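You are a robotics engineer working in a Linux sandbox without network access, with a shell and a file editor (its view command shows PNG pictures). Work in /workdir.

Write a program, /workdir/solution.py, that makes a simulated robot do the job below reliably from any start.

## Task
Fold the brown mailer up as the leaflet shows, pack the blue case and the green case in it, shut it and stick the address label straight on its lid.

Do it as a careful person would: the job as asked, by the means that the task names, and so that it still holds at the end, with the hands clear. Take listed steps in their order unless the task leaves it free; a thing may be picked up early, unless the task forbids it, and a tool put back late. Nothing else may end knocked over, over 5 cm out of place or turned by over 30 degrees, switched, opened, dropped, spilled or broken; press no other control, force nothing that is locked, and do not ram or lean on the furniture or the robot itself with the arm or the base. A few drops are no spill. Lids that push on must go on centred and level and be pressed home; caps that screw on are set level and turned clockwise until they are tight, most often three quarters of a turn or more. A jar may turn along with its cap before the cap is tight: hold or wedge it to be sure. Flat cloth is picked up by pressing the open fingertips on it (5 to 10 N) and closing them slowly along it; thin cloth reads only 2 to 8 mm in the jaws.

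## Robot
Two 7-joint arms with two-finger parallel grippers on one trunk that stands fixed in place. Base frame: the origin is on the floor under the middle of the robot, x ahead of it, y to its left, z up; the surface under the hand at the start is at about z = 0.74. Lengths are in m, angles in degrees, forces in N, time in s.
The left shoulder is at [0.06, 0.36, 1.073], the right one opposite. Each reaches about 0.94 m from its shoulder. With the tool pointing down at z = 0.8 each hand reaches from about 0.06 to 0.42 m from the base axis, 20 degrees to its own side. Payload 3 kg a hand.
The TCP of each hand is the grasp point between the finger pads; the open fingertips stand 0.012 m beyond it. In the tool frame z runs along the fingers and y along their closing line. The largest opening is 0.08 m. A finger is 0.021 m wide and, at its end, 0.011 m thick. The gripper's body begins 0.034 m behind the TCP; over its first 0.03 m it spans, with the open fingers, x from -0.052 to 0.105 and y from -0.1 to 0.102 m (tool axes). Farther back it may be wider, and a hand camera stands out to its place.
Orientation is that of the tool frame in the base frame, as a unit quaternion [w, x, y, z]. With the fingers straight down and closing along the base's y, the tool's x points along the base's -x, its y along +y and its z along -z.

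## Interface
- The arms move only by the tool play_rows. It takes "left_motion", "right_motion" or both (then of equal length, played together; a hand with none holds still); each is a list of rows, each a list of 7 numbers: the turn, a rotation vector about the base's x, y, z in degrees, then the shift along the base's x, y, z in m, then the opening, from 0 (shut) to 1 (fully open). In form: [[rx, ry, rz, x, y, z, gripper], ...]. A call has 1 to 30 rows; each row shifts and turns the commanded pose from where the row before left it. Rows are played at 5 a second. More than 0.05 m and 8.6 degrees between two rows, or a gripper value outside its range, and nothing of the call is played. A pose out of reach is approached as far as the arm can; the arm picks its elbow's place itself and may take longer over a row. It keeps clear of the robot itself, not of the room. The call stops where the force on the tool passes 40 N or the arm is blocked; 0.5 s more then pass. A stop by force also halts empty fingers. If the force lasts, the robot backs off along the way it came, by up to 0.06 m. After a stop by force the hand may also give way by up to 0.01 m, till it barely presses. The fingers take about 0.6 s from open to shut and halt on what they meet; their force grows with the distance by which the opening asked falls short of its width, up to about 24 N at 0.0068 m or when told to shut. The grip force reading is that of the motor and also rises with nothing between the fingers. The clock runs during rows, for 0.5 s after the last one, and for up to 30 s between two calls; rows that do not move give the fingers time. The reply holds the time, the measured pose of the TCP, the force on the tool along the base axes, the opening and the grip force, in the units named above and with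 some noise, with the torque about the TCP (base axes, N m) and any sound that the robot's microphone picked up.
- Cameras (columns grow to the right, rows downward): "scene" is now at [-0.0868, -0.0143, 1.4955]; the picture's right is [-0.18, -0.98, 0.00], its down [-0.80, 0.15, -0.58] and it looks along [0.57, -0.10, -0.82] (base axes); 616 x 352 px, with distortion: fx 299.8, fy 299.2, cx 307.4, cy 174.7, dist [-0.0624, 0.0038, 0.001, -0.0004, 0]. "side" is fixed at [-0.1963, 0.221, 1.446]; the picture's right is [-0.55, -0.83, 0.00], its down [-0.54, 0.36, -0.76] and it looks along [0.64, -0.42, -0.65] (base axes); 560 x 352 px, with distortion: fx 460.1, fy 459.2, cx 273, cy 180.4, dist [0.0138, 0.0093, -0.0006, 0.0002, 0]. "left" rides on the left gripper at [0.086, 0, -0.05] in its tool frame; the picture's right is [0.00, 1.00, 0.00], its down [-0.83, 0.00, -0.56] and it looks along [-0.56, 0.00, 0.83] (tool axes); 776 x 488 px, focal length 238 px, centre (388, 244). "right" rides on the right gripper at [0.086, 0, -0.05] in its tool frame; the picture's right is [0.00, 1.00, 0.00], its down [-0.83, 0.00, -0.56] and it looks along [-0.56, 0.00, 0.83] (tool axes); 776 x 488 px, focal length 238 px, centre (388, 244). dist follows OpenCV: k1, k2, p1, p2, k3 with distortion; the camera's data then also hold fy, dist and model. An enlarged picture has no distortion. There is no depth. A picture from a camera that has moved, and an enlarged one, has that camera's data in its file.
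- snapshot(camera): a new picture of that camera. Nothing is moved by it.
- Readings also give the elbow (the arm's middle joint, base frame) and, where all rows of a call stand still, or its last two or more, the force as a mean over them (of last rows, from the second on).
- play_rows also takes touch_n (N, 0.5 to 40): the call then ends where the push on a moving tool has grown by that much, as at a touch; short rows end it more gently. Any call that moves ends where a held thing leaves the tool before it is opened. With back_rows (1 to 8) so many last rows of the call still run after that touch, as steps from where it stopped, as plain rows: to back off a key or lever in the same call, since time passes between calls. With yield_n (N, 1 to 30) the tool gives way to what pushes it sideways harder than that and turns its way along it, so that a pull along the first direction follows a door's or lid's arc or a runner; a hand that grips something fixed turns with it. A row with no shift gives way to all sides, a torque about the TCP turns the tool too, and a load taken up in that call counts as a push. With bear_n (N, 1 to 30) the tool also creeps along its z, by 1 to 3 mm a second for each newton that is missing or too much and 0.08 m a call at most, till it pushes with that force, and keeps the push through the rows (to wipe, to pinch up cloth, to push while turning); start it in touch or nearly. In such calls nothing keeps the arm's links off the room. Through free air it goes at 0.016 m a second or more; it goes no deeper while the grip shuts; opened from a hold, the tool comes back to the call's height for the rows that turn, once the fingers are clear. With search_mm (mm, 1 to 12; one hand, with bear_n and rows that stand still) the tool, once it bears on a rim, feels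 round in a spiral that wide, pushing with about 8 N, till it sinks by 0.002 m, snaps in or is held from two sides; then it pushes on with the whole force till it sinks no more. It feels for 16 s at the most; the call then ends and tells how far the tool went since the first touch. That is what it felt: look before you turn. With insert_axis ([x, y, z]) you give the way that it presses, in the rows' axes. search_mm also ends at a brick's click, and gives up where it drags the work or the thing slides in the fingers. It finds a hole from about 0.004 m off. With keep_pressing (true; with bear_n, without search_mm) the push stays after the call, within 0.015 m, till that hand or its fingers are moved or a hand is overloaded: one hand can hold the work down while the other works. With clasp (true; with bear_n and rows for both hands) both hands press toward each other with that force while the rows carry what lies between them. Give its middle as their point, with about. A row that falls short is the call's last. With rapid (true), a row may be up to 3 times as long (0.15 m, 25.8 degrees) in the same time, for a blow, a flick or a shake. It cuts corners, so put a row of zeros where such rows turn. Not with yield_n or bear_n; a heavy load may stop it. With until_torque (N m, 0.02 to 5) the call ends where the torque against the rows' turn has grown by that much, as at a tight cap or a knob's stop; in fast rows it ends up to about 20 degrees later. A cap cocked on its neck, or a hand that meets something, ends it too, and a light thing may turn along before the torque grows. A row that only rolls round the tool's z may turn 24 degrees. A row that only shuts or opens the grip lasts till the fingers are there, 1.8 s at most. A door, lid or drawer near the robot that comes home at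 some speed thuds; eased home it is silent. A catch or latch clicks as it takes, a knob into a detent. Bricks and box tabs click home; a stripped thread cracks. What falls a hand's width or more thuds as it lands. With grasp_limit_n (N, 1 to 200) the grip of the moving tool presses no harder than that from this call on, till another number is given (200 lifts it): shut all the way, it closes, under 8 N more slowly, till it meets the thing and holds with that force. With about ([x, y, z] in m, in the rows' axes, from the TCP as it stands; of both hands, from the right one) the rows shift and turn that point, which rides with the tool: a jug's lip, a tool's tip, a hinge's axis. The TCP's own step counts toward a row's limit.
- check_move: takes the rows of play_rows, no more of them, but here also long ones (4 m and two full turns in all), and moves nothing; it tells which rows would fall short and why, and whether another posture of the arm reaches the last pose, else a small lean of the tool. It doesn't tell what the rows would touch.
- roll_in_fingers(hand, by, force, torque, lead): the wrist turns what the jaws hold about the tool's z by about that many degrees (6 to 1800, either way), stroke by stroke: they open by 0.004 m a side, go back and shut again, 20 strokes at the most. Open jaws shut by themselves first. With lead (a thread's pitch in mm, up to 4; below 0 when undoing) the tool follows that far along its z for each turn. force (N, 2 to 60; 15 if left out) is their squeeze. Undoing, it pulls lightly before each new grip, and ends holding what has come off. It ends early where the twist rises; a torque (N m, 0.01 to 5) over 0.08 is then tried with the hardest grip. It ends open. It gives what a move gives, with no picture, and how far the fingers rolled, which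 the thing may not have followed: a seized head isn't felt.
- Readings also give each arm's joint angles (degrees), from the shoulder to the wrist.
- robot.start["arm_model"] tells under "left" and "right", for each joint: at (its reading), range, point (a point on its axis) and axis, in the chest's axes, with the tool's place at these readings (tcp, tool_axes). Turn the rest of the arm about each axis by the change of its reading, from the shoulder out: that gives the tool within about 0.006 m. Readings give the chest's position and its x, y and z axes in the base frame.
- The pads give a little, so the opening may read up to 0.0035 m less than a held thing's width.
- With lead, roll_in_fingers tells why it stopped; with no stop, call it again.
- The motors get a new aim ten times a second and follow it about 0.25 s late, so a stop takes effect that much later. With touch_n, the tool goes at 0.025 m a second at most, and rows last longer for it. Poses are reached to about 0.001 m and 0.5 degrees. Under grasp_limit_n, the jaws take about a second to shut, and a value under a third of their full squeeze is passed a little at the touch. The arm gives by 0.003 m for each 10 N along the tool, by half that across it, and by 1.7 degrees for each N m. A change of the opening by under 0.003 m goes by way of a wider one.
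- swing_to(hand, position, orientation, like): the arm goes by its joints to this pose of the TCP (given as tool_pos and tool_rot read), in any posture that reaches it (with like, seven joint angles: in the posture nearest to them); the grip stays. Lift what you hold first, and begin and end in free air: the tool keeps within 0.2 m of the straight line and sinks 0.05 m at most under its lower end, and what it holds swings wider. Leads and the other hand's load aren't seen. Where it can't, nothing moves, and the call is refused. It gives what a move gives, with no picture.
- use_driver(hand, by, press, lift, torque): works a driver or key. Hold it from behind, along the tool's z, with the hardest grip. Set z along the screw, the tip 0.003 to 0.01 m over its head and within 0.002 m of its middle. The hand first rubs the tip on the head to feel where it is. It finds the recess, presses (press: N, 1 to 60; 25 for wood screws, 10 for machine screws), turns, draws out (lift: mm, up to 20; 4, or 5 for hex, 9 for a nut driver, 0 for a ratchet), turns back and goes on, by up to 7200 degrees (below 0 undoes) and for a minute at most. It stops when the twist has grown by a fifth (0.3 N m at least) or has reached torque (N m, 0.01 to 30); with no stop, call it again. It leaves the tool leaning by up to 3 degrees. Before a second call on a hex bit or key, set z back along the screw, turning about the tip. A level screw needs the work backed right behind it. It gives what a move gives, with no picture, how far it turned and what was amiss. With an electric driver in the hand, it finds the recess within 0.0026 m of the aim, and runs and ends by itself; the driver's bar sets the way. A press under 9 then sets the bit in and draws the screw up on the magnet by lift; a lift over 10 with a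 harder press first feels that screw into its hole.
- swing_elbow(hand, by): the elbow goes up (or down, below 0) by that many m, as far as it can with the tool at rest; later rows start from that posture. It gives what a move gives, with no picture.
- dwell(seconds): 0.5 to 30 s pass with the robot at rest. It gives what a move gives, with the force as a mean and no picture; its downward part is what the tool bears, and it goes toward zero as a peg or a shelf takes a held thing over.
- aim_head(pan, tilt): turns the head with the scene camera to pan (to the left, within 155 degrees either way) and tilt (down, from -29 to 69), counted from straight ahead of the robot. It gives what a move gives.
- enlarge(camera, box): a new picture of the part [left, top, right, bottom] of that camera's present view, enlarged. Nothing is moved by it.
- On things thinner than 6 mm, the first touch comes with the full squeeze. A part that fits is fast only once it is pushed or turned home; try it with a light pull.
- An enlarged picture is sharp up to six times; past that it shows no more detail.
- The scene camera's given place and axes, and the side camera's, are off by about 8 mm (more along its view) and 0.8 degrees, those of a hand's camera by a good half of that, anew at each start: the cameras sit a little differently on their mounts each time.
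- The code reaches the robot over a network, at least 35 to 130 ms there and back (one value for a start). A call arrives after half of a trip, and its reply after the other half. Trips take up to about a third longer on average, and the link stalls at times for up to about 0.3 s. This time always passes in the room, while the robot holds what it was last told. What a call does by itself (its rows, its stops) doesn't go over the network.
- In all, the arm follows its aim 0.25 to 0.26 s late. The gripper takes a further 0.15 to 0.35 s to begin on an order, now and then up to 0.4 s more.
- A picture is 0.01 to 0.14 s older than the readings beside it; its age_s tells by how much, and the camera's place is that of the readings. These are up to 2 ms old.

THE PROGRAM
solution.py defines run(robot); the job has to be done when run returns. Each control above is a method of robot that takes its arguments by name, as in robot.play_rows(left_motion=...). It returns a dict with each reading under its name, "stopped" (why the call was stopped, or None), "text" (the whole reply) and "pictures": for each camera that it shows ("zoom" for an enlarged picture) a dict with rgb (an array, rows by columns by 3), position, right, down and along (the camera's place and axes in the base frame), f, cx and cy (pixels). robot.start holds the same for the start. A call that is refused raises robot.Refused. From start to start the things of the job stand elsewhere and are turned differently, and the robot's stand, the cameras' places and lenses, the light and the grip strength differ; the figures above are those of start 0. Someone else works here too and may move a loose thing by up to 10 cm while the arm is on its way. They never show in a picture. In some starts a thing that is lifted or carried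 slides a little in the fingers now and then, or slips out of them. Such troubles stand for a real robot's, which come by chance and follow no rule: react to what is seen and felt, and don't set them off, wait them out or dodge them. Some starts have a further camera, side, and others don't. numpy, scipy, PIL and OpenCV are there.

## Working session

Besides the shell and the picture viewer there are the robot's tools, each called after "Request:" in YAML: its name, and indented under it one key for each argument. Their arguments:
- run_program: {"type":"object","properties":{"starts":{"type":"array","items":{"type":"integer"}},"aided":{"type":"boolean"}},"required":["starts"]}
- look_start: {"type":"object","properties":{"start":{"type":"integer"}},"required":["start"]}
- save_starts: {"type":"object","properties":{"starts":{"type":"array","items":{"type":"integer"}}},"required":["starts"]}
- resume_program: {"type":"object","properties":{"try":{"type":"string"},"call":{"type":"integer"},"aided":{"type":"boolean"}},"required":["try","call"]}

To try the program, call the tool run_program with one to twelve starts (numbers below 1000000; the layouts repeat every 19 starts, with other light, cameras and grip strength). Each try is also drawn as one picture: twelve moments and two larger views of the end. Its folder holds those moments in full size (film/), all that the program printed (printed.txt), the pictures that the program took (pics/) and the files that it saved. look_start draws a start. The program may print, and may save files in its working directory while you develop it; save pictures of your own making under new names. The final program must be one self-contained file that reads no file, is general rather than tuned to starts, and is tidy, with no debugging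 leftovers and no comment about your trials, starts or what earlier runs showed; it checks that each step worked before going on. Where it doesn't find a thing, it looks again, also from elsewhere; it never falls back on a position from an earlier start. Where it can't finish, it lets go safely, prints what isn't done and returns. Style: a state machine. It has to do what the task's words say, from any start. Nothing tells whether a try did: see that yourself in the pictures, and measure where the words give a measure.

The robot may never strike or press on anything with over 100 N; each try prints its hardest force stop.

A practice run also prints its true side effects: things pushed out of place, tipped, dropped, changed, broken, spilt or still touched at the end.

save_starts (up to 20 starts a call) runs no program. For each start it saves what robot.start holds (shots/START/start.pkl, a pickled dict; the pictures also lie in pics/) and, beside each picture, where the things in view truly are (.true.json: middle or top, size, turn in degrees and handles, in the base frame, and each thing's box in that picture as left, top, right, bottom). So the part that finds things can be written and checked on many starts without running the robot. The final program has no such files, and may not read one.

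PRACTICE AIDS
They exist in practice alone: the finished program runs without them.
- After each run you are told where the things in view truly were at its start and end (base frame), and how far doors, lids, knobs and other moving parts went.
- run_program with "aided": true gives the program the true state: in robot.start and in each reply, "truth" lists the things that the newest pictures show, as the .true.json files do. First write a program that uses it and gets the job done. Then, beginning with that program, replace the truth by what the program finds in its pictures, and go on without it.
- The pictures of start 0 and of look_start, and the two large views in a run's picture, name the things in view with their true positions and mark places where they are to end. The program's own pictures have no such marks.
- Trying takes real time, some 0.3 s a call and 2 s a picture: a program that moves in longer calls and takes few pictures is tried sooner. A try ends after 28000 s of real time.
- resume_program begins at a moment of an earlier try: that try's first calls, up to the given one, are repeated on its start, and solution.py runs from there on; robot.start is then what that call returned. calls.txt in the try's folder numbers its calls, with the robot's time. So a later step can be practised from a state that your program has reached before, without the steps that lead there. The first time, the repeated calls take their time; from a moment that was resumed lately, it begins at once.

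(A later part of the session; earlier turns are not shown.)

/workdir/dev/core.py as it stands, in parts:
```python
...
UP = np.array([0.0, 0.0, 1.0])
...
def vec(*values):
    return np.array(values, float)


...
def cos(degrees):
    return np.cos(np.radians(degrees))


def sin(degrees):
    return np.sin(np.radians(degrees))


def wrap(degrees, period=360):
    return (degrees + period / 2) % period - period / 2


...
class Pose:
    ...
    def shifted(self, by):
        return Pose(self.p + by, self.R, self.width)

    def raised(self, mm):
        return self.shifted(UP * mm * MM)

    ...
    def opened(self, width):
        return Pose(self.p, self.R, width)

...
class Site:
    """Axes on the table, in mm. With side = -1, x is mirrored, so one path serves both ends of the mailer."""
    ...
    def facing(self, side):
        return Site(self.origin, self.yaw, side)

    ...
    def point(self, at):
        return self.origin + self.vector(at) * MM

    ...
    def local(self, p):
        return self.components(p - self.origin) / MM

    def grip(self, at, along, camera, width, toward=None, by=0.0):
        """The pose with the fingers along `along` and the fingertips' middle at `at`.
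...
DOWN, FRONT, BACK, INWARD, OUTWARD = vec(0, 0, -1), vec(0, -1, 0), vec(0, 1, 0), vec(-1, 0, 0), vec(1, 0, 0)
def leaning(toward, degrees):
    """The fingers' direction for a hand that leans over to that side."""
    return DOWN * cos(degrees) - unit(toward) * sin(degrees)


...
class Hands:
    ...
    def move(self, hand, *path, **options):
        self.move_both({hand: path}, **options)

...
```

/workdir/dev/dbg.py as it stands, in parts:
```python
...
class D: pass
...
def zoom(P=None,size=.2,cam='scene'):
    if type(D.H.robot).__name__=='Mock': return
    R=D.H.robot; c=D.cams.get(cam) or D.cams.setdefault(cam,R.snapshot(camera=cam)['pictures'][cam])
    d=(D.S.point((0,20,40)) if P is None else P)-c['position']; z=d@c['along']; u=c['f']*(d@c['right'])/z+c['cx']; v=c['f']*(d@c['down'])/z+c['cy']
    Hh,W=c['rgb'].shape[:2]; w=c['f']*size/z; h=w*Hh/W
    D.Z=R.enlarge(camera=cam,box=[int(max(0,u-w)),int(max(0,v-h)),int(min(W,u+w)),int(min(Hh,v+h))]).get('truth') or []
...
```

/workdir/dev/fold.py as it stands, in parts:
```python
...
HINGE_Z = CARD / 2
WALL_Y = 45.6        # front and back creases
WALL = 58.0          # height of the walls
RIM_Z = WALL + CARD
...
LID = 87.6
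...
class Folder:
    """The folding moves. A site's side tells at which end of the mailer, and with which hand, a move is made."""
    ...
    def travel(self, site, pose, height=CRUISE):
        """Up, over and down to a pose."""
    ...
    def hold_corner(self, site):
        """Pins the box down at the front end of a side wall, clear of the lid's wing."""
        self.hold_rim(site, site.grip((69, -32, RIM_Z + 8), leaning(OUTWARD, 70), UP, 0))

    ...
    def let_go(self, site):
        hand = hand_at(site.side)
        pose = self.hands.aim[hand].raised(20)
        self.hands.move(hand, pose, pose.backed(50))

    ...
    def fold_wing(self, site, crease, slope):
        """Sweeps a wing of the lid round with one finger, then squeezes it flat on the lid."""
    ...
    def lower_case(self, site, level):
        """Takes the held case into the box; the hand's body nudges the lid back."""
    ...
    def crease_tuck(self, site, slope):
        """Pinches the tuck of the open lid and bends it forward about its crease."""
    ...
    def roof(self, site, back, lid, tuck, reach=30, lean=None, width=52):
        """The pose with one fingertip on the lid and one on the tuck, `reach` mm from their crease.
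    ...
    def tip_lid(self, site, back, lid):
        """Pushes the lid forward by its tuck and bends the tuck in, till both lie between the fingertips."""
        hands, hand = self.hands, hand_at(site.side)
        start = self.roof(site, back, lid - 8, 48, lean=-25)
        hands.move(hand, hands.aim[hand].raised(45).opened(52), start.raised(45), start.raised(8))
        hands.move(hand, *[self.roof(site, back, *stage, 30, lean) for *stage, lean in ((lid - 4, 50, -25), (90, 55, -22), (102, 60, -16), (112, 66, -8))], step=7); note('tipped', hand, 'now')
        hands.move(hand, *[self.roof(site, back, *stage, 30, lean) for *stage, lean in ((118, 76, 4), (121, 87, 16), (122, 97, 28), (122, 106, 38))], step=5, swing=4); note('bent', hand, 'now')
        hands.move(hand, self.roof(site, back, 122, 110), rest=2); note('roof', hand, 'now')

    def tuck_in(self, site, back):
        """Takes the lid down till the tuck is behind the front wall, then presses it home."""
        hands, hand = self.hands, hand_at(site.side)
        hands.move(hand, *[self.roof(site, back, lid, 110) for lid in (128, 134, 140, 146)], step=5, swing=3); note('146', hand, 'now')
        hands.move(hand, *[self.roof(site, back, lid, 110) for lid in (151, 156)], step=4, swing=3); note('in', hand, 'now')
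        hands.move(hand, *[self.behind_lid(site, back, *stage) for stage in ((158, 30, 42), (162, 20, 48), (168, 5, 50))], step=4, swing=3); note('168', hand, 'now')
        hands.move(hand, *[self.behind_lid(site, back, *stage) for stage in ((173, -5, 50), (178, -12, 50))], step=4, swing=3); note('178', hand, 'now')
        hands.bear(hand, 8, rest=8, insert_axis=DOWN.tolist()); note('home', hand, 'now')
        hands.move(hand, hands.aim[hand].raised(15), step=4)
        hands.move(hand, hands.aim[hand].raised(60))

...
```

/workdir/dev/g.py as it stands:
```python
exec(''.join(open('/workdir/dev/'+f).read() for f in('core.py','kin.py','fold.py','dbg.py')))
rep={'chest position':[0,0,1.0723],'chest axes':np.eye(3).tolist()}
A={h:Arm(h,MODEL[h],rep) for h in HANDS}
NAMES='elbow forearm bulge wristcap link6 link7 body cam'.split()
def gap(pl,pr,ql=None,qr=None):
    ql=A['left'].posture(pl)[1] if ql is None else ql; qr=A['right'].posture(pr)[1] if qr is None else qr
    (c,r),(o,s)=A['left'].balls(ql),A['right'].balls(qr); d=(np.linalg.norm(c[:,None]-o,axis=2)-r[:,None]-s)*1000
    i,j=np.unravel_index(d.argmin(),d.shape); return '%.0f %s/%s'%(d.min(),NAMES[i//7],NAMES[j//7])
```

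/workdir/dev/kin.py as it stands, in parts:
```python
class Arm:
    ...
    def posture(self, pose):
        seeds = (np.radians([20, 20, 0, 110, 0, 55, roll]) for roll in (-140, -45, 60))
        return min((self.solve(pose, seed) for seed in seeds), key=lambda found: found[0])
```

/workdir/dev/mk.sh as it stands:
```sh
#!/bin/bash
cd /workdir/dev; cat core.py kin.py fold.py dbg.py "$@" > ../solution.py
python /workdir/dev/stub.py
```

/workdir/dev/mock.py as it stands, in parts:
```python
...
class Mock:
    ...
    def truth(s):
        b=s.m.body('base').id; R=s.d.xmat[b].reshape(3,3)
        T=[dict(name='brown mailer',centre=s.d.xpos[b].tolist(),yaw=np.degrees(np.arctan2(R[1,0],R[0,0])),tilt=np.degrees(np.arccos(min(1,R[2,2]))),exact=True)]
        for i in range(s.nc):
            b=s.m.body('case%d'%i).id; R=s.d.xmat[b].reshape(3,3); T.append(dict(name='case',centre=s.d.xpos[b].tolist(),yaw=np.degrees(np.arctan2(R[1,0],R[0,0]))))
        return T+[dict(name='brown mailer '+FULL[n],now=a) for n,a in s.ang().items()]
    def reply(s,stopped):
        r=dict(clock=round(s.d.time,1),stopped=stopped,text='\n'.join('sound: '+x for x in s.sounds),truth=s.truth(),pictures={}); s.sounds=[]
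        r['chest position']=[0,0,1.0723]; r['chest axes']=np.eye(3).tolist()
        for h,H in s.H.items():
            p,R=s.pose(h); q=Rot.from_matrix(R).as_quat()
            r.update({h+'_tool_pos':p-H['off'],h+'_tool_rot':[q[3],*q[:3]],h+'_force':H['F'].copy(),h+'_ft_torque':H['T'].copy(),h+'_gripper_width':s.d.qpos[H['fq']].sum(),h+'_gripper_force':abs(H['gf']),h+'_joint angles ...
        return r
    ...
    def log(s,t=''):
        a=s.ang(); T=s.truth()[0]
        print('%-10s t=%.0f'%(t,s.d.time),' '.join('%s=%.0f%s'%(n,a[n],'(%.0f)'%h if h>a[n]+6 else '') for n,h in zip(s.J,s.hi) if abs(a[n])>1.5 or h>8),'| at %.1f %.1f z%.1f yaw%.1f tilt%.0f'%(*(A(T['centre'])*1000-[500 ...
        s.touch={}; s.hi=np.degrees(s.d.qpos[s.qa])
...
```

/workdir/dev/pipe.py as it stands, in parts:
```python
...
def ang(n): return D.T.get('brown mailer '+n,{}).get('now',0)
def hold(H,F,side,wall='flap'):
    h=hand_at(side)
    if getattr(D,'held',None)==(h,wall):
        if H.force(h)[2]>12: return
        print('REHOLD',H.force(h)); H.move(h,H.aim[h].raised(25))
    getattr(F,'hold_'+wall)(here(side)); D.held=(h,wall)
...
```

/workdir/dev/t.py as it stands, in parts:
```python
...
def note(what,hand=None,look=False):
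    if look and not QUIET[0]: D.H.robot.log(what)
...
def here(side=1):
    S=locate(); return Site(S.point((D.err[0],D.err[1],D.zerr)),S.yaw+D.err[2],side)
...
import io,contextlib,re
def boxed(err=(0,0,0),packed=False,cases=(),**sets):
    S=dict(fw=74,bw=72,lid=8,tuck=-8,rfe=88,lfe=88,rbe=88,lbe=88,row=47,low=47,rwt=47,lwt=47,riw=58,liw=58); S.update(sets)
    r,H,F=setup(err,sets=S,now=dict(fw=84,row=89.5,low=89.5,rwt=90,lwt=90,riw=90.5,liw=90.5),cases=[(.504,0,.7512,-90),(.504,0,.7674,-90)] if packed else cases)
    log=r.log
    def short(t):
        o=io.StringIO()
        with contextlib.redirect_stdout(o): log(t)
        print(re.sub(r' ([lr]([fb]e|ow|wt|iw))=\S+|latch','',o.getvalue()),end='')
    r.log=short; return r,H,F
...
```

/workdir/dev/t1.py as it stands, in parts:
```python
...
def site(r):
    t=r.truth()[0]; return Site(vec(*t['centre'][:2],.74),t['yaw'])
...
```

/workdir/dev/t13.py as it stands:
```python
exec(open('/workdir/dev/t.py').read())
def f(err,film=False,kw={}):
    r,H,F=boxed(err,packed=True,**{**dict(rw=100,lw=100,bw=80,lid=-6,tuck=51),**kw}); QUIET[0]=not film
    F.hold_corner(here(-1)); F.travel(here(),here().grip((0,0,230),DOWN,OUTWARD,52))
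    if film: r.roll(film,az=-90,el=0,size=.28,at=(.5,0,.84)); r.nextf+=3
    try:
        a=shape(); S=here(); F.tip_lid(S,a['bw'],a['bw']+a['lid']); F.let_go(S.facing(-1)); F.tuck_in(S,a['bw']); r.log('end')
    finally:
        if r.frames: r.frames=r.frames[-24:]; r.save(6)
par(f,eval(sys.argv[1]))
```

```bash
cd /workdir/dev; cat mock.py
```

```text
"""Offline mock: blank with plastic creases + two floating compliant hands, robot-like API."""
import numpy as np, mujoco, cv2, ast
from scipy.spatial.transform import Rotation as Rot
A=np.array
def arc(cx,cy,r,a0,a1,n=4): return [(cx+r*np.cos(a),cy+r*np.sin(a)) for a in np.radians(np.linspace(a0,a1,n))]
def rect(x0,x1,y0,y1): return [(x0,y0),(x1,y0),(x1,y1),(x0,y1)]
P={}  # name: parent, pivot, axis, polys, crease length
P['base']=(None,None,None,[rect(-74.5,74.5,-45.6,45.6)]+[[(s*x,y) for x,y in q] for s in(1,-1) for q in(rect(74.5,83.2,11,45.6),rect(74.5,83.2,-45.6,-11),rect(79.5,83.2,-11,11))],0)
P['fw']=('base',(0,-45.6),(-1,0),[rect(-80,-11,-103.5,-45.6),rect(11,80,-103.5,-45.6),rect(-11,11,-93,-45.6)],160)
P['bw']=('base',(0,45.6),(1,0),[rect(-80,80,45.6,103.6)],160)
P['lid']=('bw',(0,103.6),(1,0),[rect(-72,72,103.6,191.2)],144)
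P['tuck']=('lid',(0,191.2),(1,0),[[(-67.5,191.2),(67.5,191.2)]+arc(47.5,222,20,0,90)+arc(-47.5,222,20,90,180)],135)
for s,n in((1,'r'),(-1,'l')):
    m=lambda q:[(s*x,y) for x,y in q]
    ear=[(80,49),(121,49),(121,86),(97,101.5),(80,101.5)]
    P[n+'fe']=('fw',(s*80,-75),(0,-s),[m([(x,-y) for x,y in ear])],52)
    P[n+'be']=('bw',(s*80,75),(0,-s),[m(ear)],52)
    P[n+'ow']=('base',(s*83.2,0),(0,-s),[m(rect(83.2,141.3,-46.5,46.5))],91)
    P[n+'wt']=(n+'ow',(s*141.3,0),(0,-s),[m(rect(141.3,148,-42.5,42.5))],85)
    P[n+'iw']=(n+'wt',(s*148,0),(0,-s),[m([(148,-42.3),(204.5,-39.5),(204.5,39.5),(148,42.3)]),m(rect(204.5,207.5,-9,9))],85)
    P[n+'w']=('lid',(s*72,145),(0,-s),[m([(72,106),(88,111),(103,121),(114,132),(121,143),(121,167),(72,184)])],78)
FULL={'fw':'front wall','bw':'back wall','lid':'lid','tuck':'tuck flap'}
for n,w in(('r','right'),('l','left')): FULL.update({n+'fe':w+' front ear',n+'be':w+' back ear',n+'ow':w+' outer wall',n+'wt':w+' wall top',n+'iw':w+' inner wall',n+'w':w+' lid wing'})
SETX=[0,14,21,31,40,58,88,113,132,141,147,180,400]; SETY=[0,0,4,10,15.5,27,44.5,59,72,78,83,104,320]
MX=[0,6,12,21,40,88,147,400]; MY=[0,.042,.065,.095,.135,.185,.23,.26]
def vs(v): return ' '.join('%.6f'%x for x in np.ravel(v))
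def build(c,yaw,edge,cases):
    meshes=[]
    def mesh(v): meshes.append('<mesh name="m%d" vertex="%s"/>'%(len(meshes),vs(A(v)/1000))); return 'm%d'%(len(meshes)-1)
    def panel(n):
        par,piv,ax,polys,L=P[n]
        s='<body name="%s" %s>'%(n,'pos="%f %f 0.7415" euler="0 0 %f"'%(c[0],c[1],yaw) if par is None else '')
        s+='<joint type="free" damping="0.00002"/>' if par is None else '<joint name="%s" pos="%s" axis="%s" armature="0.00001" damping="%f" range="-170 178"/>'%(n,vs(A([*piv,0])/1000),vs([*ax,0]),L*1e-5)
        for i,q in enumerate(polys): s+='<geom name="%s.%d" type="mesh" mesh="%s" density="150" friction="0.45" rgba=".8 .6 .38 1"/>'%(n,i,mesh([(x,y,z) for x,y in q for z in(-1.5,1.5)]))
        if n=='base': s+='<site name="rslot" pos=".0765 0 0" size=".001"/><site name="lslot" pos="-.0765 0 0" size=".001"/>'
        if n[1:]=='iw': s+='<site name="%s" pos="%f 0 0" size=".001"/>'%(n,.206 if n[0]=='r' else -.206)
        return s+''.join(panel(k) for k in P if P[k][0]==n)+'</body>'
    def hand(h,y):
        g=lambda n,v,col,mu=.85:'<body gravcomp="1"><geom name="%s.%s" type="mesh" mesh="%s" mass=".001" priority="1" friction="%f .004" condim="4" rgba="%s 1" contype="%d" conaffinity="%d"/></body>'%(h,n,mesh(v),mu,col,2 if h=='left' else 4,5 if h=='left' else 3)
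        box=lambda x,y,z:[(a,b,c_) for a in x for b in y for c_ in z]
        s='<body name="%s" pos="0.45 %f 1.02" quat="0 0 1 0" gravcomp="1"><joint type="free"/><inertial pos="0 0 0" mass="3" diaginertia=".03 .03 .03"/>'%(h,y)
        s+=g('body',[(a*t,b*w,z) for t,w,z in((14,98,-34),(20,102,-40),(23,102,-60),(27,100,-85),(27,80,-110)) for a in(1,-1) for b in(1,-1)],'.9 .9 .9',.6)
        s+=g('block',box((-52,-20),(-13,13),(-46,-83)),'.6 .6 .9',.6)
        Rc=Rot.from_euler('y',-34,degrees=True).as_matrix()
        s+=g('cam',A(box((-12.5,12.5),(-12.5,12.5),(-12.5,12.5)))@Rc.T+[95,0,-67],'.9 .3 .3',.6)
        s+=g('stick',[(x,b,z+d) for x,z in((30,-97),(85,-72)) for b in(-6,6) for d in(-5,5)],'.5 .3 .3',.6)
        s+=g('link7',[(x,y_,z) for x,y_ in arc(0,0,45,0,330,12) for z in(-110,-260)],'.8 .8 .8',.6)
        for k in(1,-1):
            s+='<body name="%s%d" gravcomp="1"><joint name="%s%d" type="slide" axis="0 %d 0" range="0 .04" damping="60" armature=".5"/><inertial pos="0 0 0" mass=".05" diaginertia="1e-5 1e-5 1e-5"/>'%(h,k,h,k,k)
            s+=g('fin%d'%k,[(a*t,k*y_,z) for t,ys,z in((8.75,(1.2,11),12),(10.5,(1.5,25),-23),(10.5,(1.5,26),-36)) for a in(1,-1) for y_ in ys],'.35 .35 .35')
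            s+=g('pad%d'%k,box((-8.5,8.5),(0,8*k),(-6,11.2)),'.15 .15 .15')+'</body>'
        return s+'</body>'
    body=panel('base')+hand('left',.25)+hand('right',-.3)
    for i,(x,y,z,a) in enumerate(cases): body+='<body name="case%d" pos="%f %f %f" euler="0 0 %f"><freejoint/><geom name="case%d." type="box" size=".049 .026 .008" mass=".05" friction=".45" rgba="%s 1"/></body>'%(i,x,y,z,a,i,('.2 .3 .9','.2 .8 .4')[i])
    ex=''.join('<exclude body1="%s1" body2="%s-1"/>'%(h,h) for h in('left','right'))+'<exclude body1="row" body2="riw"/><exclude body1="low" body2="liw"/>'*0
    eq=''.join('<joint joint1="%s1" joint2="%s-1" solref=".004 1" solimp=".999 .9999 .001"/>'%(h,h) for h in('left','right'))
    eq+=''.join('<connect site1="%siw" site2="%sslot" active="false" solref=".01 1"/>'%(n,n) for n in 'rl')
    return mujoco.MjModel.from_xml_string('''<mujoco><option timestep="0.002" integrator="implicitfast" cone="elliptic" impratio="100"/>
<default><geom solref=".005 1" solimp=".98 .995 .001"/></default><asset>%s</asset><worldbody>
<geom name="table." type="box" size=".4 .9 .02" pos="%f 0 .72" priority="1" friction=".3" rgba=".55 .62 .66 1"/>%s</worldbody><contact>%s</contact><equality>%s</equality></mujoco>'''%(''.join(meshes),edge+.4,body,ex,eq))
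class Mock:
    class Refused(Exception): pass
    def __init__(s,c=(.5,0),yaw=-90,edge=.35,cases=(),law='plateau',seed=0,sets=None,gain=1,dahl=1.,now=None):
        s.m=m=build(c,yaw,edge,cases); s.d=d=mujoco.MjData(m); s.rng=np.random.default_rng(seed); s.law=law; s.nc=len(cases)
        s.J=[n for n in P if n!='base']; s.jid=A([m.joint(n).id for n in s.J]); s.qa=m.jnt_qposadr[s.jid]; s.L=A([P[n][4] for n in s.J])/160*gain
        s.peak=np.zeros(len(s.J))+14.; s.rest=np.zeros(len(s.J)); s.latch={'r':False,'l':False}
        for n,v in (sets or {}).items():
            i=s.J.index(n); s.rest[i]=v; s.peak[i]=max(14,np.interp(abs(v),SETY[1:],SETX[1:])); d.qpos[s.qa[i]]=np.radians(v)
        for n,v in (now or {}).items(): d.qpos[s.qa[s.J.index(n)]]=np.radians(v)
        s.dahl=np.sign(s.rest)*dahl; s.th=np.degrees(d.qpos[s.qa])
        s.H={}
        for h in('left','right'):
            b=m.body(h); da=m.jnt_dofadr[b.jntadr[0]]; m.dof_damping[da:da+3]=170; m.dof_damping[da+3:da+6]=2
            f=[m.joint(h+k).id for k in('1','-1')]; d.qpos[m.jnt_qposadr[f]]=.04
            s.H[h]=dict(b=b.id,da=da,qa=m.jnt_qposadr[b.jntadr[0]],fq=m.jnt_qposadr[f],fd=m.jnt_dofadr[f],g=1.,lim=24.,keep=False,F=np.zeros(3),T=np.zeros(3),gf=0,off=np.zeros(3))
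        for h,H in s.H.items(): H['p'],H['R']=s.pose(h); H['ap'],H['aR']=s.pose(h)
        s.frames=[]; s.film=0; s.touch={}; s.sounds=[]; s.hi=np.zeros(len(s.J)); s.view=dict(); s.maxF=0
        s.step(.3); s.start=s.reply(None); s.start['arm_model']=ast.literal_eval(open('/workdir/runs/002_start4/printed.txt').read().split('\n')[1]); s.start['pictures']={}
    def pose(s,h): b=s.H[h]['b']; return s.d.xpos[b].copy(),s.d.xmat[b].reshape(3,3).copy()
    def creases(s):
        th=np.degrees(s.d.qpos[s.qa]); s.hi=np.maximum(s.hi,th)
        s.peak=np.maximum(s.peak,abs(th)); e=s.peak-np.interp(s.peak,SETX,SETY)
        s.rest=np.clip(s.rest,th-e,th+e)
        band=.5+.1*abs(s.rest); s.dahl=np.clip(s.dahl-(th-s.th)/2.5,-1,1); s.th=th
        k=np.interp(s.peak,MX,MY)/(e+2*band)
        s.m.jnt_stiffness[s.jid]=k*s.L*57.3; s.m.qpos_spring[s.qa]=np.radians(s.rest+band*(s.dahl-np.sign(s.rest)))
        for i,n in enumerate('rl'):
            if not s.latch[n] and th[s.J.index(n+'iw')]>50 and np.linalg.norm(s.d.site_xpos[s.m.site(n+'iw').id]-s.d.site_xpos[s.m.site(n+'slot').id])<.003: s.latch[n]=True; s.sounds.append('a click'); s.d.eq_active[2+i]=1
    def step(s,T,fn=None):
        m,d=s.m,s.d; n=max(1,int(round(T/.008))); e=np.zeros(3); q=np.zeros(4); q2=np.zeros(4)
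        for i in range(n):
            if fn: fn((i+1)/n)
            for h,H in s.H.items():
                p,R=s.pose(h); H['ap']+=(H['p']-H['ap'])*.06; mujoco.mju_mat2Quat(q,(H['R']@H['aR'].T).ravel()); mujoco.mju_quat2Vel(e,q,1)
                mujoco.mju_axisAngle2Quat(q2,e/(np.linalg.norm(e)+1e-12),np.linalg.norm(e)*.06); M=np.zeros(9); mujoco.mju_quat2Mat(M,q2); H['aR']=M.reshape(3,3)@H['aR']
                mujoco.mju_mat2Quat(q,(H['aR']@R.T).ravel()); mujoco.mju_quat2Vel(e,q,1)
                F=2600*(H['ap']+H['off']-p); Tq=34*e; d.xfrc_applied[H['b']]=[*F,*Tq]; v=d.qvel[H['da']:H['da']+6]
                H['F']=H['F']*.8+.2*(170*v[:3]-F); H['T']=H['T']*.8+.2*(2*R@v[3:]-Tq)
                w=d.qpos[H['fq']].sum(); H['gf']=np.clip((H['g']*.08-w)*3500,-H['lim'],24); d.qfrc_applied[H['fd']]=H['gf']; m.dof_damping[H['fd']]=300
            s.creases()
            mujoco.mj_step(m,d,4)
            if i%5==0:
                f=np.zeros(6)
                for j in range(d.ncon):
                    a,b=sorted([m.geom(int(g)).name for g in d.contact[j].geom],key=lambda x:not x.startswith(('left','right')))
                    if a.startswith(('left','right')):
                        mujoco.mj_contactForce(m,d,j,f); k=a[0].upper()+a.split('.')[1][:3]+'-'+(b if b.startswith(('left','right')) else b.split('.')[0]); s.touch[k]=max(s.touch.get(k,0),f[0])
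            if s.film and d.time>=s.nextf: s.nextf+=s.film; s.shot()
    def ang(s): return dict(zip(s.J,np.degrees(s.d.qpos[s.qa])))
    def truth(s):
        b=s.m.body('base').id; R=s.d.xmat[b].reshape(3,3)
        T=[dict(name='brown mailer',centre=s.d.xpos[b].tolist(),yaw=np.degrees(np.arctan2(R[1,0],R[0,0])),tilt=np.degrees(np.arccos(min(1,R[2,2]))),exact=True)]
        for i in range(s.nc):
            b=s.m.body('case%d'%i).id; R=s.d.xmat[b].reshape(3,3); T.append(dict(name='case',centre=s.d.xpos[b].tolist(),yaw=np.degrees(np.arctan2(R[1,0],R[0,0]))))
        return T+[dict(name='brown mailer '+FULL[n],now=a) for n,a in s.ang().items()]
    def reply(s,stopped):
        r=dict(clock=round(s.d.time,1),stopped=stopped,text='\n'.join('sound: '+x for x in s.sounds),truth=s.truth(),pictures={}); s.sounds=[]
        r['chest position']=[0,0,1.0723]; r['chest axes']=np.eye(3).tolist()
        for h,H in s.H.items():
            p,R=s.pose(h); q=Rot.from_matrix(R).as_quat()
            r.update({h+'_tool_pos':p-H['off'],h+'_tool_rot':[q[3],*q[:3]],h+'_force':H['F'].copy(),h+'_ft_torque':H['T'].copy(),h+'_gripper_width':s.d.qpos[H['fq']].sum(),h+'_gripper_force':abs(H['gf']),h+'_joint angles':H.get('q',[-30,0,0,120,0,50,0])})
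        return r
    def reset(s,h): H=s.H[h]; H['p'],H['R']=s.pose(h); H['p']=H['p']-H['off']; H['keep']=False
    def play_rows(s,left_motion=None,right_motion=None,touch_n=None,bear_n=None,keep_pressing=False,grasp_limit_n=None,rapid=False,insert_axis=None):
        rows={h:A(v,float) for h,v in(('left',left_motion),('right',right_motion)) if v is not None}; N=len(next(iter(rows.values()))); assert N<=30; stop=None
        for h,v in rows.items():
            assert (np.linalg.norm(v[:,:3],axis=1)<=8.6).all() and (np.linalg.norm(v[:,3:6],axis=1)<=.05).all() and (v[:,6]>=0).all() and (v[:,6]<=1).all()
            if s.H[h]['keep']: s.reset(h)
            if grasp_limit_n: s.H[h]['lim']=min(24,grasp_limit_n)
        F0={h:s.H[h]['F'].copy() for h in rows}
        for i in range(N):
            T=max(.2,max(np.linalg.norm(v[i,3:6]) for v in rows.values())/.025) if touch_n else .2
            for h,v in rows.items():
                if not v[i,:6].any() and abs(v[i,6]-s.H[h]['g'])>.04: T=max(T,.9)
            n=int(round(T/.04))
            for k in range(n):
                for h,v in rows.items():
                    H=s.H[h]; H['p']=H['p']+v[i,3:6]/n; H['R']=Rot.from_rotvec(v[i,:3]/n,degrees=True).as_matrix()@H['R']; H['g']=v[i,6]
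                    if bear_n: z=H['R'][:,2] if insert_axis is None else A(insert_axis); H['p']=H['p']+z*(.016 if -H['F']@z<.4 and not v[i,:6].any() else np.clip((bear_n+H['F']@z)*.001,-.02,.02))*.04
                    if touch_n and np.linalg.norm(H['F']-F0[h])>touch_n: stop='touch'
                for H in s.H.values():
                    s.maxF=max(s.maxF,np.linalg.norm(H['F']))
                    if np.linalg.norm(H['F'])>40: stop='force'
                if stop: break
                s.step(.04)
            if stop: break
        if stop:
            for h in s.H:
                if stop=='force' or not s.H[h]['keep']: s.reset(h)
        s.step(.5); r=s.reply(stop)
        if bear_n:
            for h in rows:
                if keep_pressing: s.H[h]['keep']=True
        return r
    def dwell(s,seconds): s.step(seconds); return s.reply(None)
    def swing_to(s,hand,position,orientation,like=None):
        H=s.H[hand]; H['q']=like; s.d.qpos[H['qa']:H['qa']+7]=[*position,*orientation]; mujoco.mj_forward(s.m,s.d); H['p'],H['R']=s.pose(hand); H['ap'],H['aR']=s.pose(hand); H['keep']=False; s.step(.1); return s.reply(None)
    def snapshot(s,camera): return dict(truth=s.truth(),pictures={},text='',stopped=None)
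    enlarge=lambda s,camera,box:s.snapshot(camera)
    def log(s,t=''):
        a=s.ang(); T=s.truth()[0]
        print('%-10s t=%.0f'%(t,s.d.time),' '.join('%s=%.0f%s'%(n,a[n],'(%.0f)'%h if h>a[n]+6 else '') for n,h in zip(s.J,s.hi) if abs(a[n])>1.5 or h>8),'| at %.1f %.1f z%.1f yaw%.1f tilt%.0f'%(*(A(T['centre'])*1000-[500,0,741.5]),T['yaw']+90,T['tilt']),'latch' *sum(s.latch.values()),'|',' '.join('%s:%.0f'%kv for kv in s.touch.items() if kv[1]>.15))
        s.touch={}; s.hi=np.degrees(s.d.qpos[s.qa])
    def roll(s,dt,**view): s.film=dt; s.nextf=s.d.time; s.view=view
    def shot(s,**kw):
        v=dict(az=-25,el=25,at=(.52,0,.81),size=.42,W=300,Hh=230); v.update(s.view); v.update(kw); W,Hh=v['W'],v['Hh']
        az,el=np.radians([v['az'],v['el']]); f=A([np.cos(el)*np.cos(az),-np.cos(el)*np.sin(az),-np.sin(el)]); r=np.cross(f,[0,0,1]); r/=np.linalg.norm(r); dn=np.cross(f,r); D=1.5
        u,w=np.meshgrid((np.arange(W)-W/2)/W*v['size']/D,(np.arange(Hh)-Hh/2)/W*v['size']/D); V=(f+u[...,None]*r+w[...,None]*dn).reshape(-1,3); V/=np.linalg.norm(V,axis=1)[:,None]
        g=np.zeros(len(V),np.int32); dist=np.zeros(len(V)); nr=np.zeros(len(V)*3)
        mujoco.mj_multiRay(s.m,s.d,A(v['at'])-D*f,V.ravel(),None,1,-1,g,dist,nr,len(V),5)
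        sh=.45+.55*abs(nr.reshape(-1,3)@A([-.5,.3,.81])); im=(s.m.geom_rgba[g,2::-1]*sh[:,None]*255*(g>=0)[:,None]).reshape(Hh,W,3); bid=s.m.geom_bodyid[g].reshape(Hh,W)
        im[1:][bid[1:]!=bid[:-1]]*=.4; im[:,1:][bid[:,1:]!=bid[:,:-1]]*=.4; im=im.astype('u1').copy(); cv2.putText(im,'%.1f'%s.d.time,(2,12),0,.45,(0,255,255),1); s.frames.append(im)
    def save(s,cols=5,path='/tmp/m.png'):
        F=s.frames+[s.frames[0]*0]*(-len(s.frames)%cols); cv2.imwrite(path,np.vstack([np.hstack(F[i:i+cols]) for i in range(0,len(F),cols)]))
if __name__=='__main__':
    import time
    t=time.time(); r=Mock(sets=dict(fw=80,bw=80,rfe=90,rbe=90,riw=20)); r.step(1); print(time.time()-t); r.log(); t=time.time(); r.shot(size=.8); r.shot(az=60); print(time.time()-t); r.save(2)
```

View /workdir/runs/051_start8/film.png

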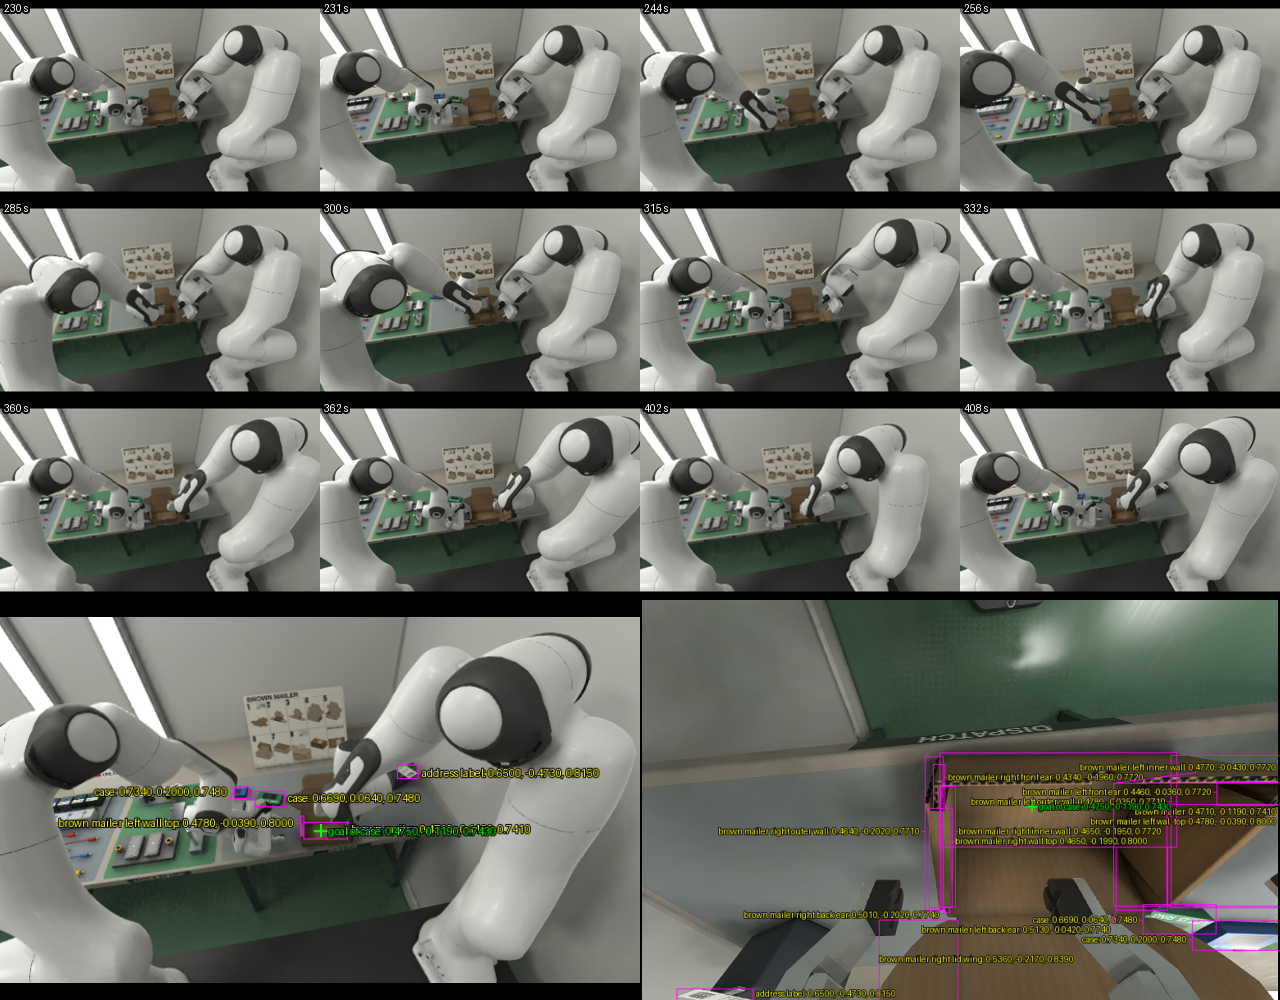

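```bash
cd /workdir/dev; python - <<'E'
s=open('fold.py').read()
s=s.replace("site.grip((69, -32, RIM_Z + 8), leaning(OUTWARD, 70), UP, 0)","site.grip((71, -37, RIM_Z + 8), leaning(OUTWARD, 70), UP, 0)")
s=s.replace("""note('168', hand, 'now')
""","""note('168', hand, 'now')
        self.let_go(site.facing(-site.side))
""")
open('fold.py','w').write(s)
s=open('t13.py').read()
s=s.replace("F.let_go(S.facing(-1)); ","")
open('t13.py','w').write(s)
E
time python t13.py "[((0,0,0),1.)]"
```

```text
((0, 0, 0), 1.0) tipped     t=17 fw=84 bw=81 lid=33 tuck=59 rw=100 lw=100 | at -0.1 0.1 z0.1 yaw0.0 tilt0  | Lfin-lwt:6 Rfin-tuck:1
bent       t=20 fw=84 bw=81 lid=43 tuck=100 rw=100 lw=100 | at 0.6 0.5 z0.0 yaw0.5 tilt0  | Rfin-tuck:6 Lfin-lwt:6
roof       t=22 fw=84 bw=81 lid=43 tuck=102 rw=100 lw=100 | at 1.4 0.8 z0.0 yaw0.9 tilt0  | Rfin-tuck:6 Lfin-lwt:11 Rpad-tuck:6
146        t=24 fw=84 bw=82 lid=65 tuck=99 rw=100 lw=100 | at 4.4 2.4 z0.1 yaw2.5 tilt0  | Rpad-tuck:6 Lfin-lwt:15 Rfin-tuck:1 Lfin-tuck:4 Rpad-lid:0
in         t=25 fw=84 bw=82 lid=66 tuck=101 rw=100 lw=100 | at 4.5 2.6 z0.1 yaw2.6 tilt0  | Rpad-lid:15 Lfin-tuck:32 Rfin-tuck:11 Rpad-tuck:10 Lfin-lwt:25 Lpad-lwt:2
168        t=28 fw=84 bw=82 lid=78 tuck=89(101) rw=100 lw=100 | at 4.5 2.6 z-0.0 yaw2.6 tilt0  | Rpad-lid:33 Lfin-tuck:27 Rfin-tuck:6 Rpad-tuck:5 Lfin-lwt:25 Lpad-lwt:2 Rfin-lid:16
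178        t=31 fw=84 bw=82 lid=97 tuck=80(89) rw=100 lw=100 | at 5.7 3.1 z-0.0 yaw1.4 tilt0  | Rfin-lid:24 Rpad-lid:5 Lfin-tuck:15 Lfin-lwt:19 Lpad-lwt:0 Lfin-lid:15
home       t=33 fw=84 bw=82 lid=102 tuck=76 rw=100 lw=100 | at 5.7 3.1 z-0.0 yaw1.4 tilt0  | Rfin-lid:5
end        t=35 fw=84 bw=82 lid=98 tuck=79 rw=100 lw=100 | at 5.9 3.1 z-0.0 yaw1.4 tilt0  | Rfin-lid:4
real	0m40.480s
user	0m39.371s
sys	0m0.366s
```

View /tmp/m.png

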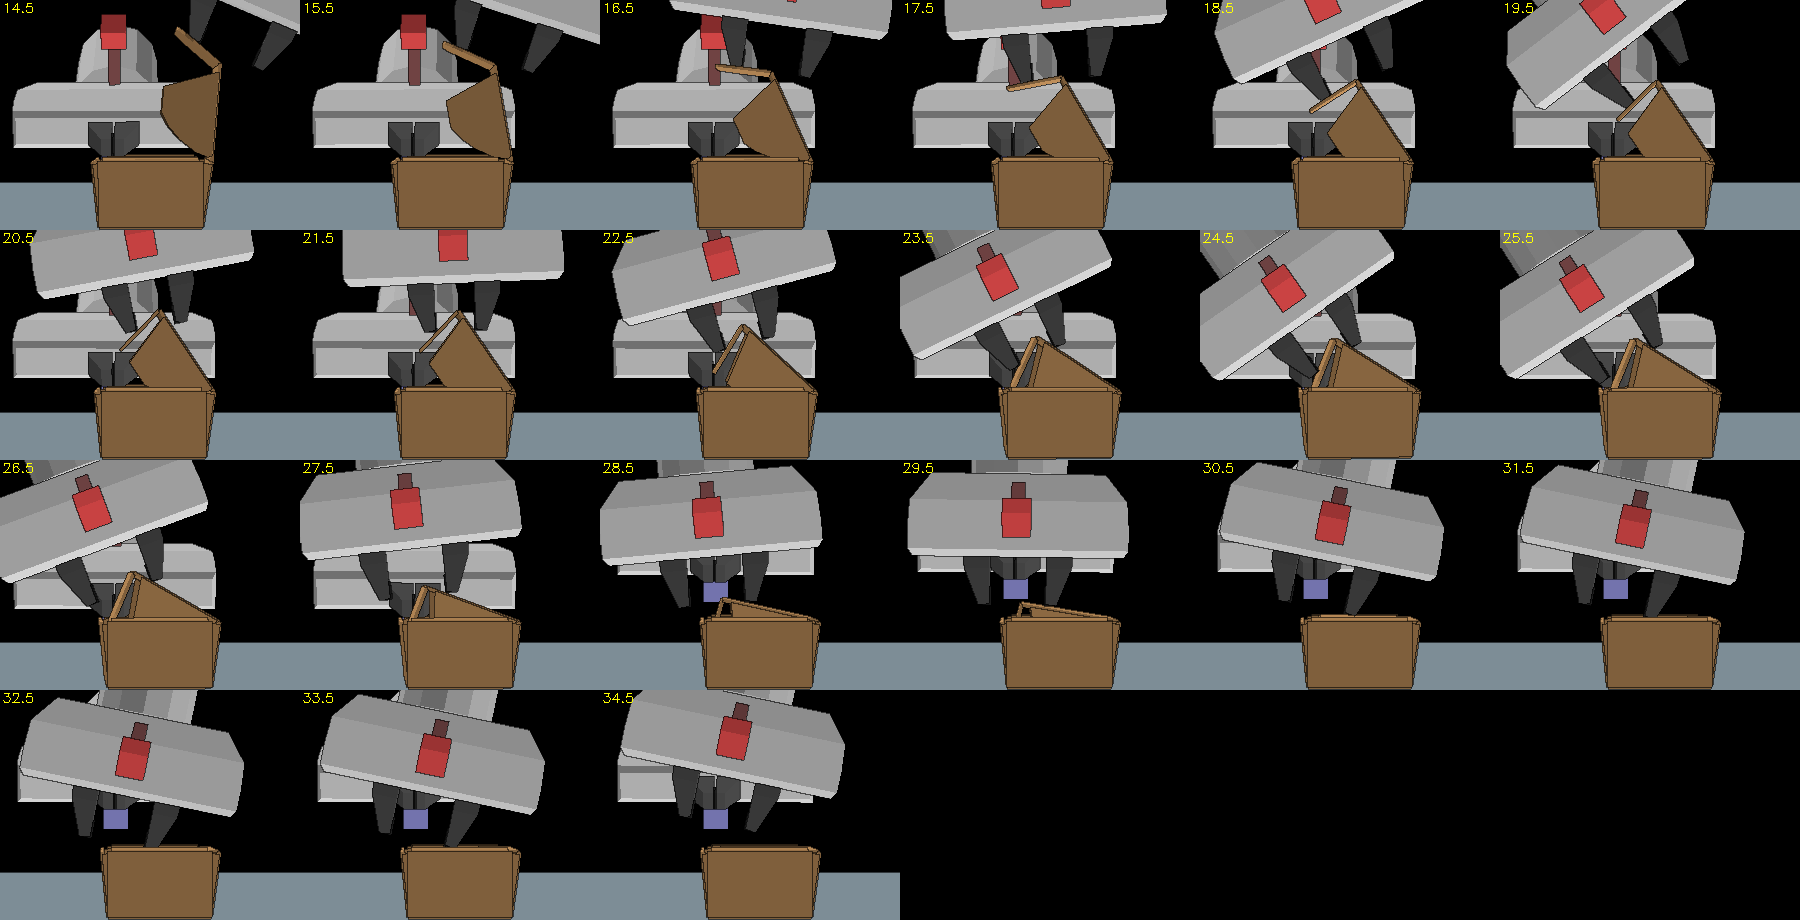

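```bash
cd /workdir/dev; python - <<'E'
s=open('fold.py').read()
s=s.replace("""note('168', hand, 'now')
        self.let_go(site.facing(-site.side))
""","""note('168', hand, 'now')
""")
s=s.replace("site.grip((71, -37, RIM_Z + 8), leaning(OUTWARD, 70), UP, 0)","site.grip((69, -34, RIM_Z + 8), leaning(OUTWARD, 70), UP, 0)")
s=s.replace("""        hands.move(hand, self.roof(site, back, 122, 110), rest=2); note('roof', hand, 'now')""","""        hands.move(hand, self.roof(site, back, 123, 108), self.roof(site, back, 126, ROOF), rest=2); note('roof', hand, 'now')""")
s=s.replace("self.roof(site, back, lid, 110) for lid in (128, 134, 140, 146)","self.roof(site, back, lid, ROOF) for lid in (130, 135, 140, 146)")
s=s.replace("self.roof(site, back, lid, 110) for lid in (151, 156)","self.roof(site, back, lid, ROOF) for lid in (151, 156)")
s+="ROOF=126\n"
open('fold.py','w').write(s)
s=open('t.py').read()
s=s.replace("def boxed(err=(0,0,0),packed=False,cases=(),**sets):","def boxed(err=(0,0,0),packed=False,cases=(),now={},**sets):").replace("riw=90.5,liw=90.5)","riw=90.5,liw=90.5,**now)")
open('t.py','w').write(s)
s=open('t13.py').read()
s=s.replace("F.tuck_in(","F.let_go(S.facing(-1)); r.log('free'); F.tuck_in(")
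open('t13.py','w').write(s)
E
time python t13.py "[((0,0,0),1.),((0,0,0),.0001*0,dict(now=dict(bw=89)))]"
```

```text
((0, 0, 0), 1.0) tipped     t=17 fw=84 bw=81 lid=33 tuck=59 rw=100 lw=100 | at -0.2 0.1 z0.1 yaw0.1 tilt0  | Lfin-lwt:6 Rfin-tuck:1
bent       t=20 fw=84 bw=81 lid=43 tuck=100 rw=100 lw=100 | at 0.6 0.5 z0.0 yaw0.6 tilt0  | Rfin-tuck:6 Lfin-lwt:9
roof       t=22 fw=84 bw=81 lid=47 tuck=116 rw=100 lw=100 | at 3.5 2.1 z0.0 yaw2.4 tilt0  | Rfin-tuck:6 Lfin-lwt:13 Rpad-tuck:8 Rpad-lid:8
free       t=23 fw=84 bw=82 lid=50 tuck=108(116) rw=100 lw=100 | at 9.7 1.6 z-0.0 yaw2.1 tilt0  | Rpad-tuck:6 Lfin-lwt:12 Rpad-lid:5
146        t=25 fw=84 bw=82 lid=68 tuck=102(108) rw=100 lw=100 | at 12.0 1.0 z0.1 yaw0.3 tilt0  | Rpad-lid:4 Rpad-tuck:5 Rfin-tuck:1
in         t=26 fw=84 bw=82 lid=77 tuck=101 rw=100 lw=100 | at 12.2 1.0 z-0.0 yaw0.2 tilt0  | Rpad-lid:2 Rfin-tuck:2 Rpad-tuck:3
168        t=30 fw=82 bw=82 lid=87 tuck=85(101) rw=100 lw=100 | at 16.5 1.1 z0.1 yaw0.2 tilt0  | Rfin-tuck:1 Rpad-lid:15 Rfin-lid:2
178        t=32 fw=82 bw=82 lid=97 tuck=80 rw=100 lw=100 | at 16.4 1.1 z0.0 yaw0.2 tilt0  | Rfin-lid:2
home       t=34 fw=83 bw=82 lid=101 tuck=76 rw=100 lw=100 | at 16.4 1.1 z-0.0 yaw0.2 tilt0  | Rfin-lid:4
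end        t=36 fw=83 bw=82 lid=95(101) tuck=81 rw=100 lw=100 | at 16.3 1.1 z-0.0 yaw0.2 tilt0  | Rfin-lid:4
((0, 0, 0), 0.0, {'now': {'bw': 89}}) free       t=23 fw=85 bw=87 lid=45 tuck=107(116) rw=100 lw=100 | at 9.3 1.5 z-0.0 yaw2.0 tilt0  | Lfin-lwt:13 Rfin-tuck:6 Rpad-tuck:7 Rpad-lid:8 Lfin-lw:2
end        t=36 fw=83 bw=84 lid=95 tuck=82(107) rw=100 lw=100 | at 7.9 0.9 z-0.0 yaw0.2 tilt0  | Rpad-lid:19 Rpad-tuck:5 Rfin-tuck:1 Rfin-lid:4
real	0m39.100s
user	1m10.929s
sys	0m0.409s
```

```bash
cd /workdir/dev; cat >> pipe.py <<'E'
def shape(what='shape'):
    S=here(); zoom(S.point((0,75,120)),.06)
    for t in D.Z: D.T[t['name']]=t
    print(what,'t=%.0f'%D.H.reply['clock'],' '.join('%s=%.0f'%(short(t['name']),t['now']) for t in D.Z if 'now' in t),'site',S.origin*1000,'%.1f'%S.yaw)
    b=ang('back wall'); return b,b+ang('lid')
def wing(H,F,s):
    hold(H,F,-s,'wall'); b,l=shape()
    F.fold_wing(here(s),vec(WALL_Y+WALL*cos(b),HINGE_Z+WALL*sin(b)),l); shape('WING')
def pack(H,F,level):
    c=min([t for t in truth('scene')+list(D.T.values()) if t['name']=='case' and abs(D.S.local(vec(*t['centre']))[1])>70 and t['centre'] not in D.packed],key=lambda t:t['centre'][0]); D.packed.append(c['centre'])
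    S=Site(vec(*c['centre'][:2],.74),wrap(c['yaw']+90,180)-90,-1)
    p=S.grip((0,0,6),DOWN,OUTWARD,80); F.travel(S,p.raised(30),230); H.move('left',p,step=10); H.move('left',p.opened(0),rest=2); note('case','left')
    B=here(-1); H.move('left',p.opened(0).raised(130),B.grip((130,-52,136),DOWN,OUTWARD,0),patience=0,step=25)
    F.lower_case(B,level); print([(B.local(vec(*t['centre'])),round(wrap(t['yaw']-B.yaw,180)),t['tilt']) for t in truth('left') if t['name']=='case']); shape('PACKED')
def guard(H,f,*a):
    try: f(*a); return True
    except (Trouble,H.robot.Refused) as e:
        print('FAILED',f.__name__,str(e)[:300]); note('trouble','left'); note('trouble','right',True)
def close(H,F):
    hold(H,F,-1,'corner'); b,l=shape()
    F.crease_tuck(here(),np.degrees(np.arctan2(WALL*sin(b)+LID*sin(l),WALL*cos(b)+LID*cos(l)))); b,l=shape('CREASED')
    S=here(); F.tip_lid(S,max(b,84),l); F.let_go(S.facing(-1)); note('free','right',True); F.tuck_in(S,max(b,84)); shape('CLOSED')
E
cat > e29.py <<'E'
def main(H,F,S):
    D.packed=[]; H.move('right',H.aim['right'].raised(90))
    wing(H,F,1); F.let_go(S.facing(-1))
    wing(H,F,-1); zoom()
    for level in (34,38): pack(H,F,level)
    zoom(); F.let_go(S.facing(1)); H.move('left',H.aim['left'].shifted(vec(0,.15,.05)))
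    close(H,F); note('END','right',True)
E
cat stub.py; ./mk.sh pipe.py e29.py
cat > /tmp/gg.py <<'E'
exec(open('/workdir/dev/g.py').read())
F=Folder(None)
for o in ((.471,-.119),(.40,-.05),(.58,-.1)):
    S=Site(vec(*o,.74),-92); L=S.facing(-1)
    hw=lambda s:s.grip((66, -6, RIM_Z + 7), leaning(OUTWARD, 70) * cos(9) + BACK * sin(9), leaning(INWARD, 160), 46)
    hc=L.grip((69, -34, RIM_Z + 8), leaning(OUTWARD, 70), UP, 0)
    print(o,'pack',gap(L.grip((6,0,36),DOWN,OUTWARD,0),hw(S)),'wing',gap(hw(L),S.grip((46,45,104),leaning(OUTWARD,67),UP,0)))
    for n,p in (('pinch',S.grip((10,80,172),DOWN,OUTWARD,0)),('bent',S.grip((10,85,140),leaning(FRONT,72),OUTWARD,0)),('tip',F.roof(S,84,122,106,30,38)),('roof',F.roof(S,84,126,126))):
        c,q=A['right'].posture(p); print('  ',n,gap(hc,p),round(c,1),np.degrees(q).round())
E
python /tmp/gg.py
```

```text
import pickle,json,runpy,sys,numpy as np,io,contextlib,ast
from scipy.spatial.transform import Rotation as Rot
class R:
    class Refused(Exception): pass
    def __init__(s,n=8):
        s.start=pickle.load(open(f'/workdir/shots/{n}/start.pkl','rb')); T=s.start['truth']=json.load(open(f'/workdir/shots/{n}/pics/000_scene.true.json'))['things']
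        s.start['arm_model']=ast.literal_eval(open('/workdir/runs/002_start4/printed.txt').read().split('\n')[1])
        T+=[dict(name='brown mailer '+k,now=20.) for k in('front wall','tuck flap','left inner wall','right inner wall')]
        s.s=dict(s.start); s.s['text']=''; s.s['stopped']=None; s.n=0
    def play_rows(s,**k):
        s.n+=1; s.s=dict(s.s)
        for h in('left','right'):
            rows=k.get(h+'_motion',[]); assert len(rows)<=30
            for r in rows:
                assert np.linalg.norm(r[:3])<=8.6 and np.linalg.norm(r[3:6])<=0.05 and 0<=r[6]<=1,r
                s.s[h+'_tool_pos']=np.array(s.s[h+'_tool_pos'])+r[3:6]; q=s.s[h+'_tool_rot']
                q=(Rot.from_rotvec(r[:3],degrees=True)*Rot.from_quat([*q[1:],q[0]])).as_quat(); s.s[h+'_tool_rot']=[q[3],*q[:3]]; s.s[h+'_gripper_width']=r[6]*.08
        return s.s
    def enlarge(s,**k): return dict(s.s,pictures={'zoom':s.start['pictures']['scene']})
    def __getattr__(s,n): return lambda **k:s.s
r=R(); o=io.StringIO()
with contextlib.redirect_stdout(o): runpy.run_path('/workdir/solution.py')['run'](r)
print('stub ok',r.n,[l[:100] for l in o.getvalue().split('\n') if 'TROUBLE' in l])
stub ok 65 ["TROUBLE the tuck flap is not between the fingers ['']"]
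(0.471, -0.119) pack 50 link7/cam wing 161 cam/cam
   pinch 89 cam/body 0.0 [  0.  12.  25. 128.  -7.  41. -58.]
   bent 57 cam/link7 0.2 [   8.   16.   25.  145. -139.   60.   70.]
   tip 33 cam/cam 0.1 [   3.    7.   26.  146. -107.   22.   41.]
   roof 35 cam/cam 0.0 [  4.  11.  21. 146. -52.  14. -14.]
(0.4, -0.05) pack 50 link7/cam wing 161 cam/cam
   pinch 89 cam/body 0.0 [ 10.   8.  25. 134.  -5.  39. -49.]
   bent 57 cam/link7 0.2 [  23.   15.   25.  146. -124.   65.   69.]
   tip 33 cam/cam 0.1 [ 19.   5.  26. 149. -93.  28.  42.]
   roof 35 cam/cam 0.0 [ 16.   9.  23. 148. -52.  18.  -1.]
(0.58, -0.1) pack 50 link7/cam wing 161 cam/cam
   pinch 89 cam/body 0.0 [  1.  29.  24. 104. -14.  51. -57.]
   bent 57 cam/link7 0.2 [  10.   27.   18.  125. -141.   52.   64.]
   tip 33 cam/cam 0.1 [   1.   21.   24.  128. -100.   22.   27.]
   roof 35 cam/cam 0.0 [  5.  23.  19. 128. -43.  21. -26.]
```

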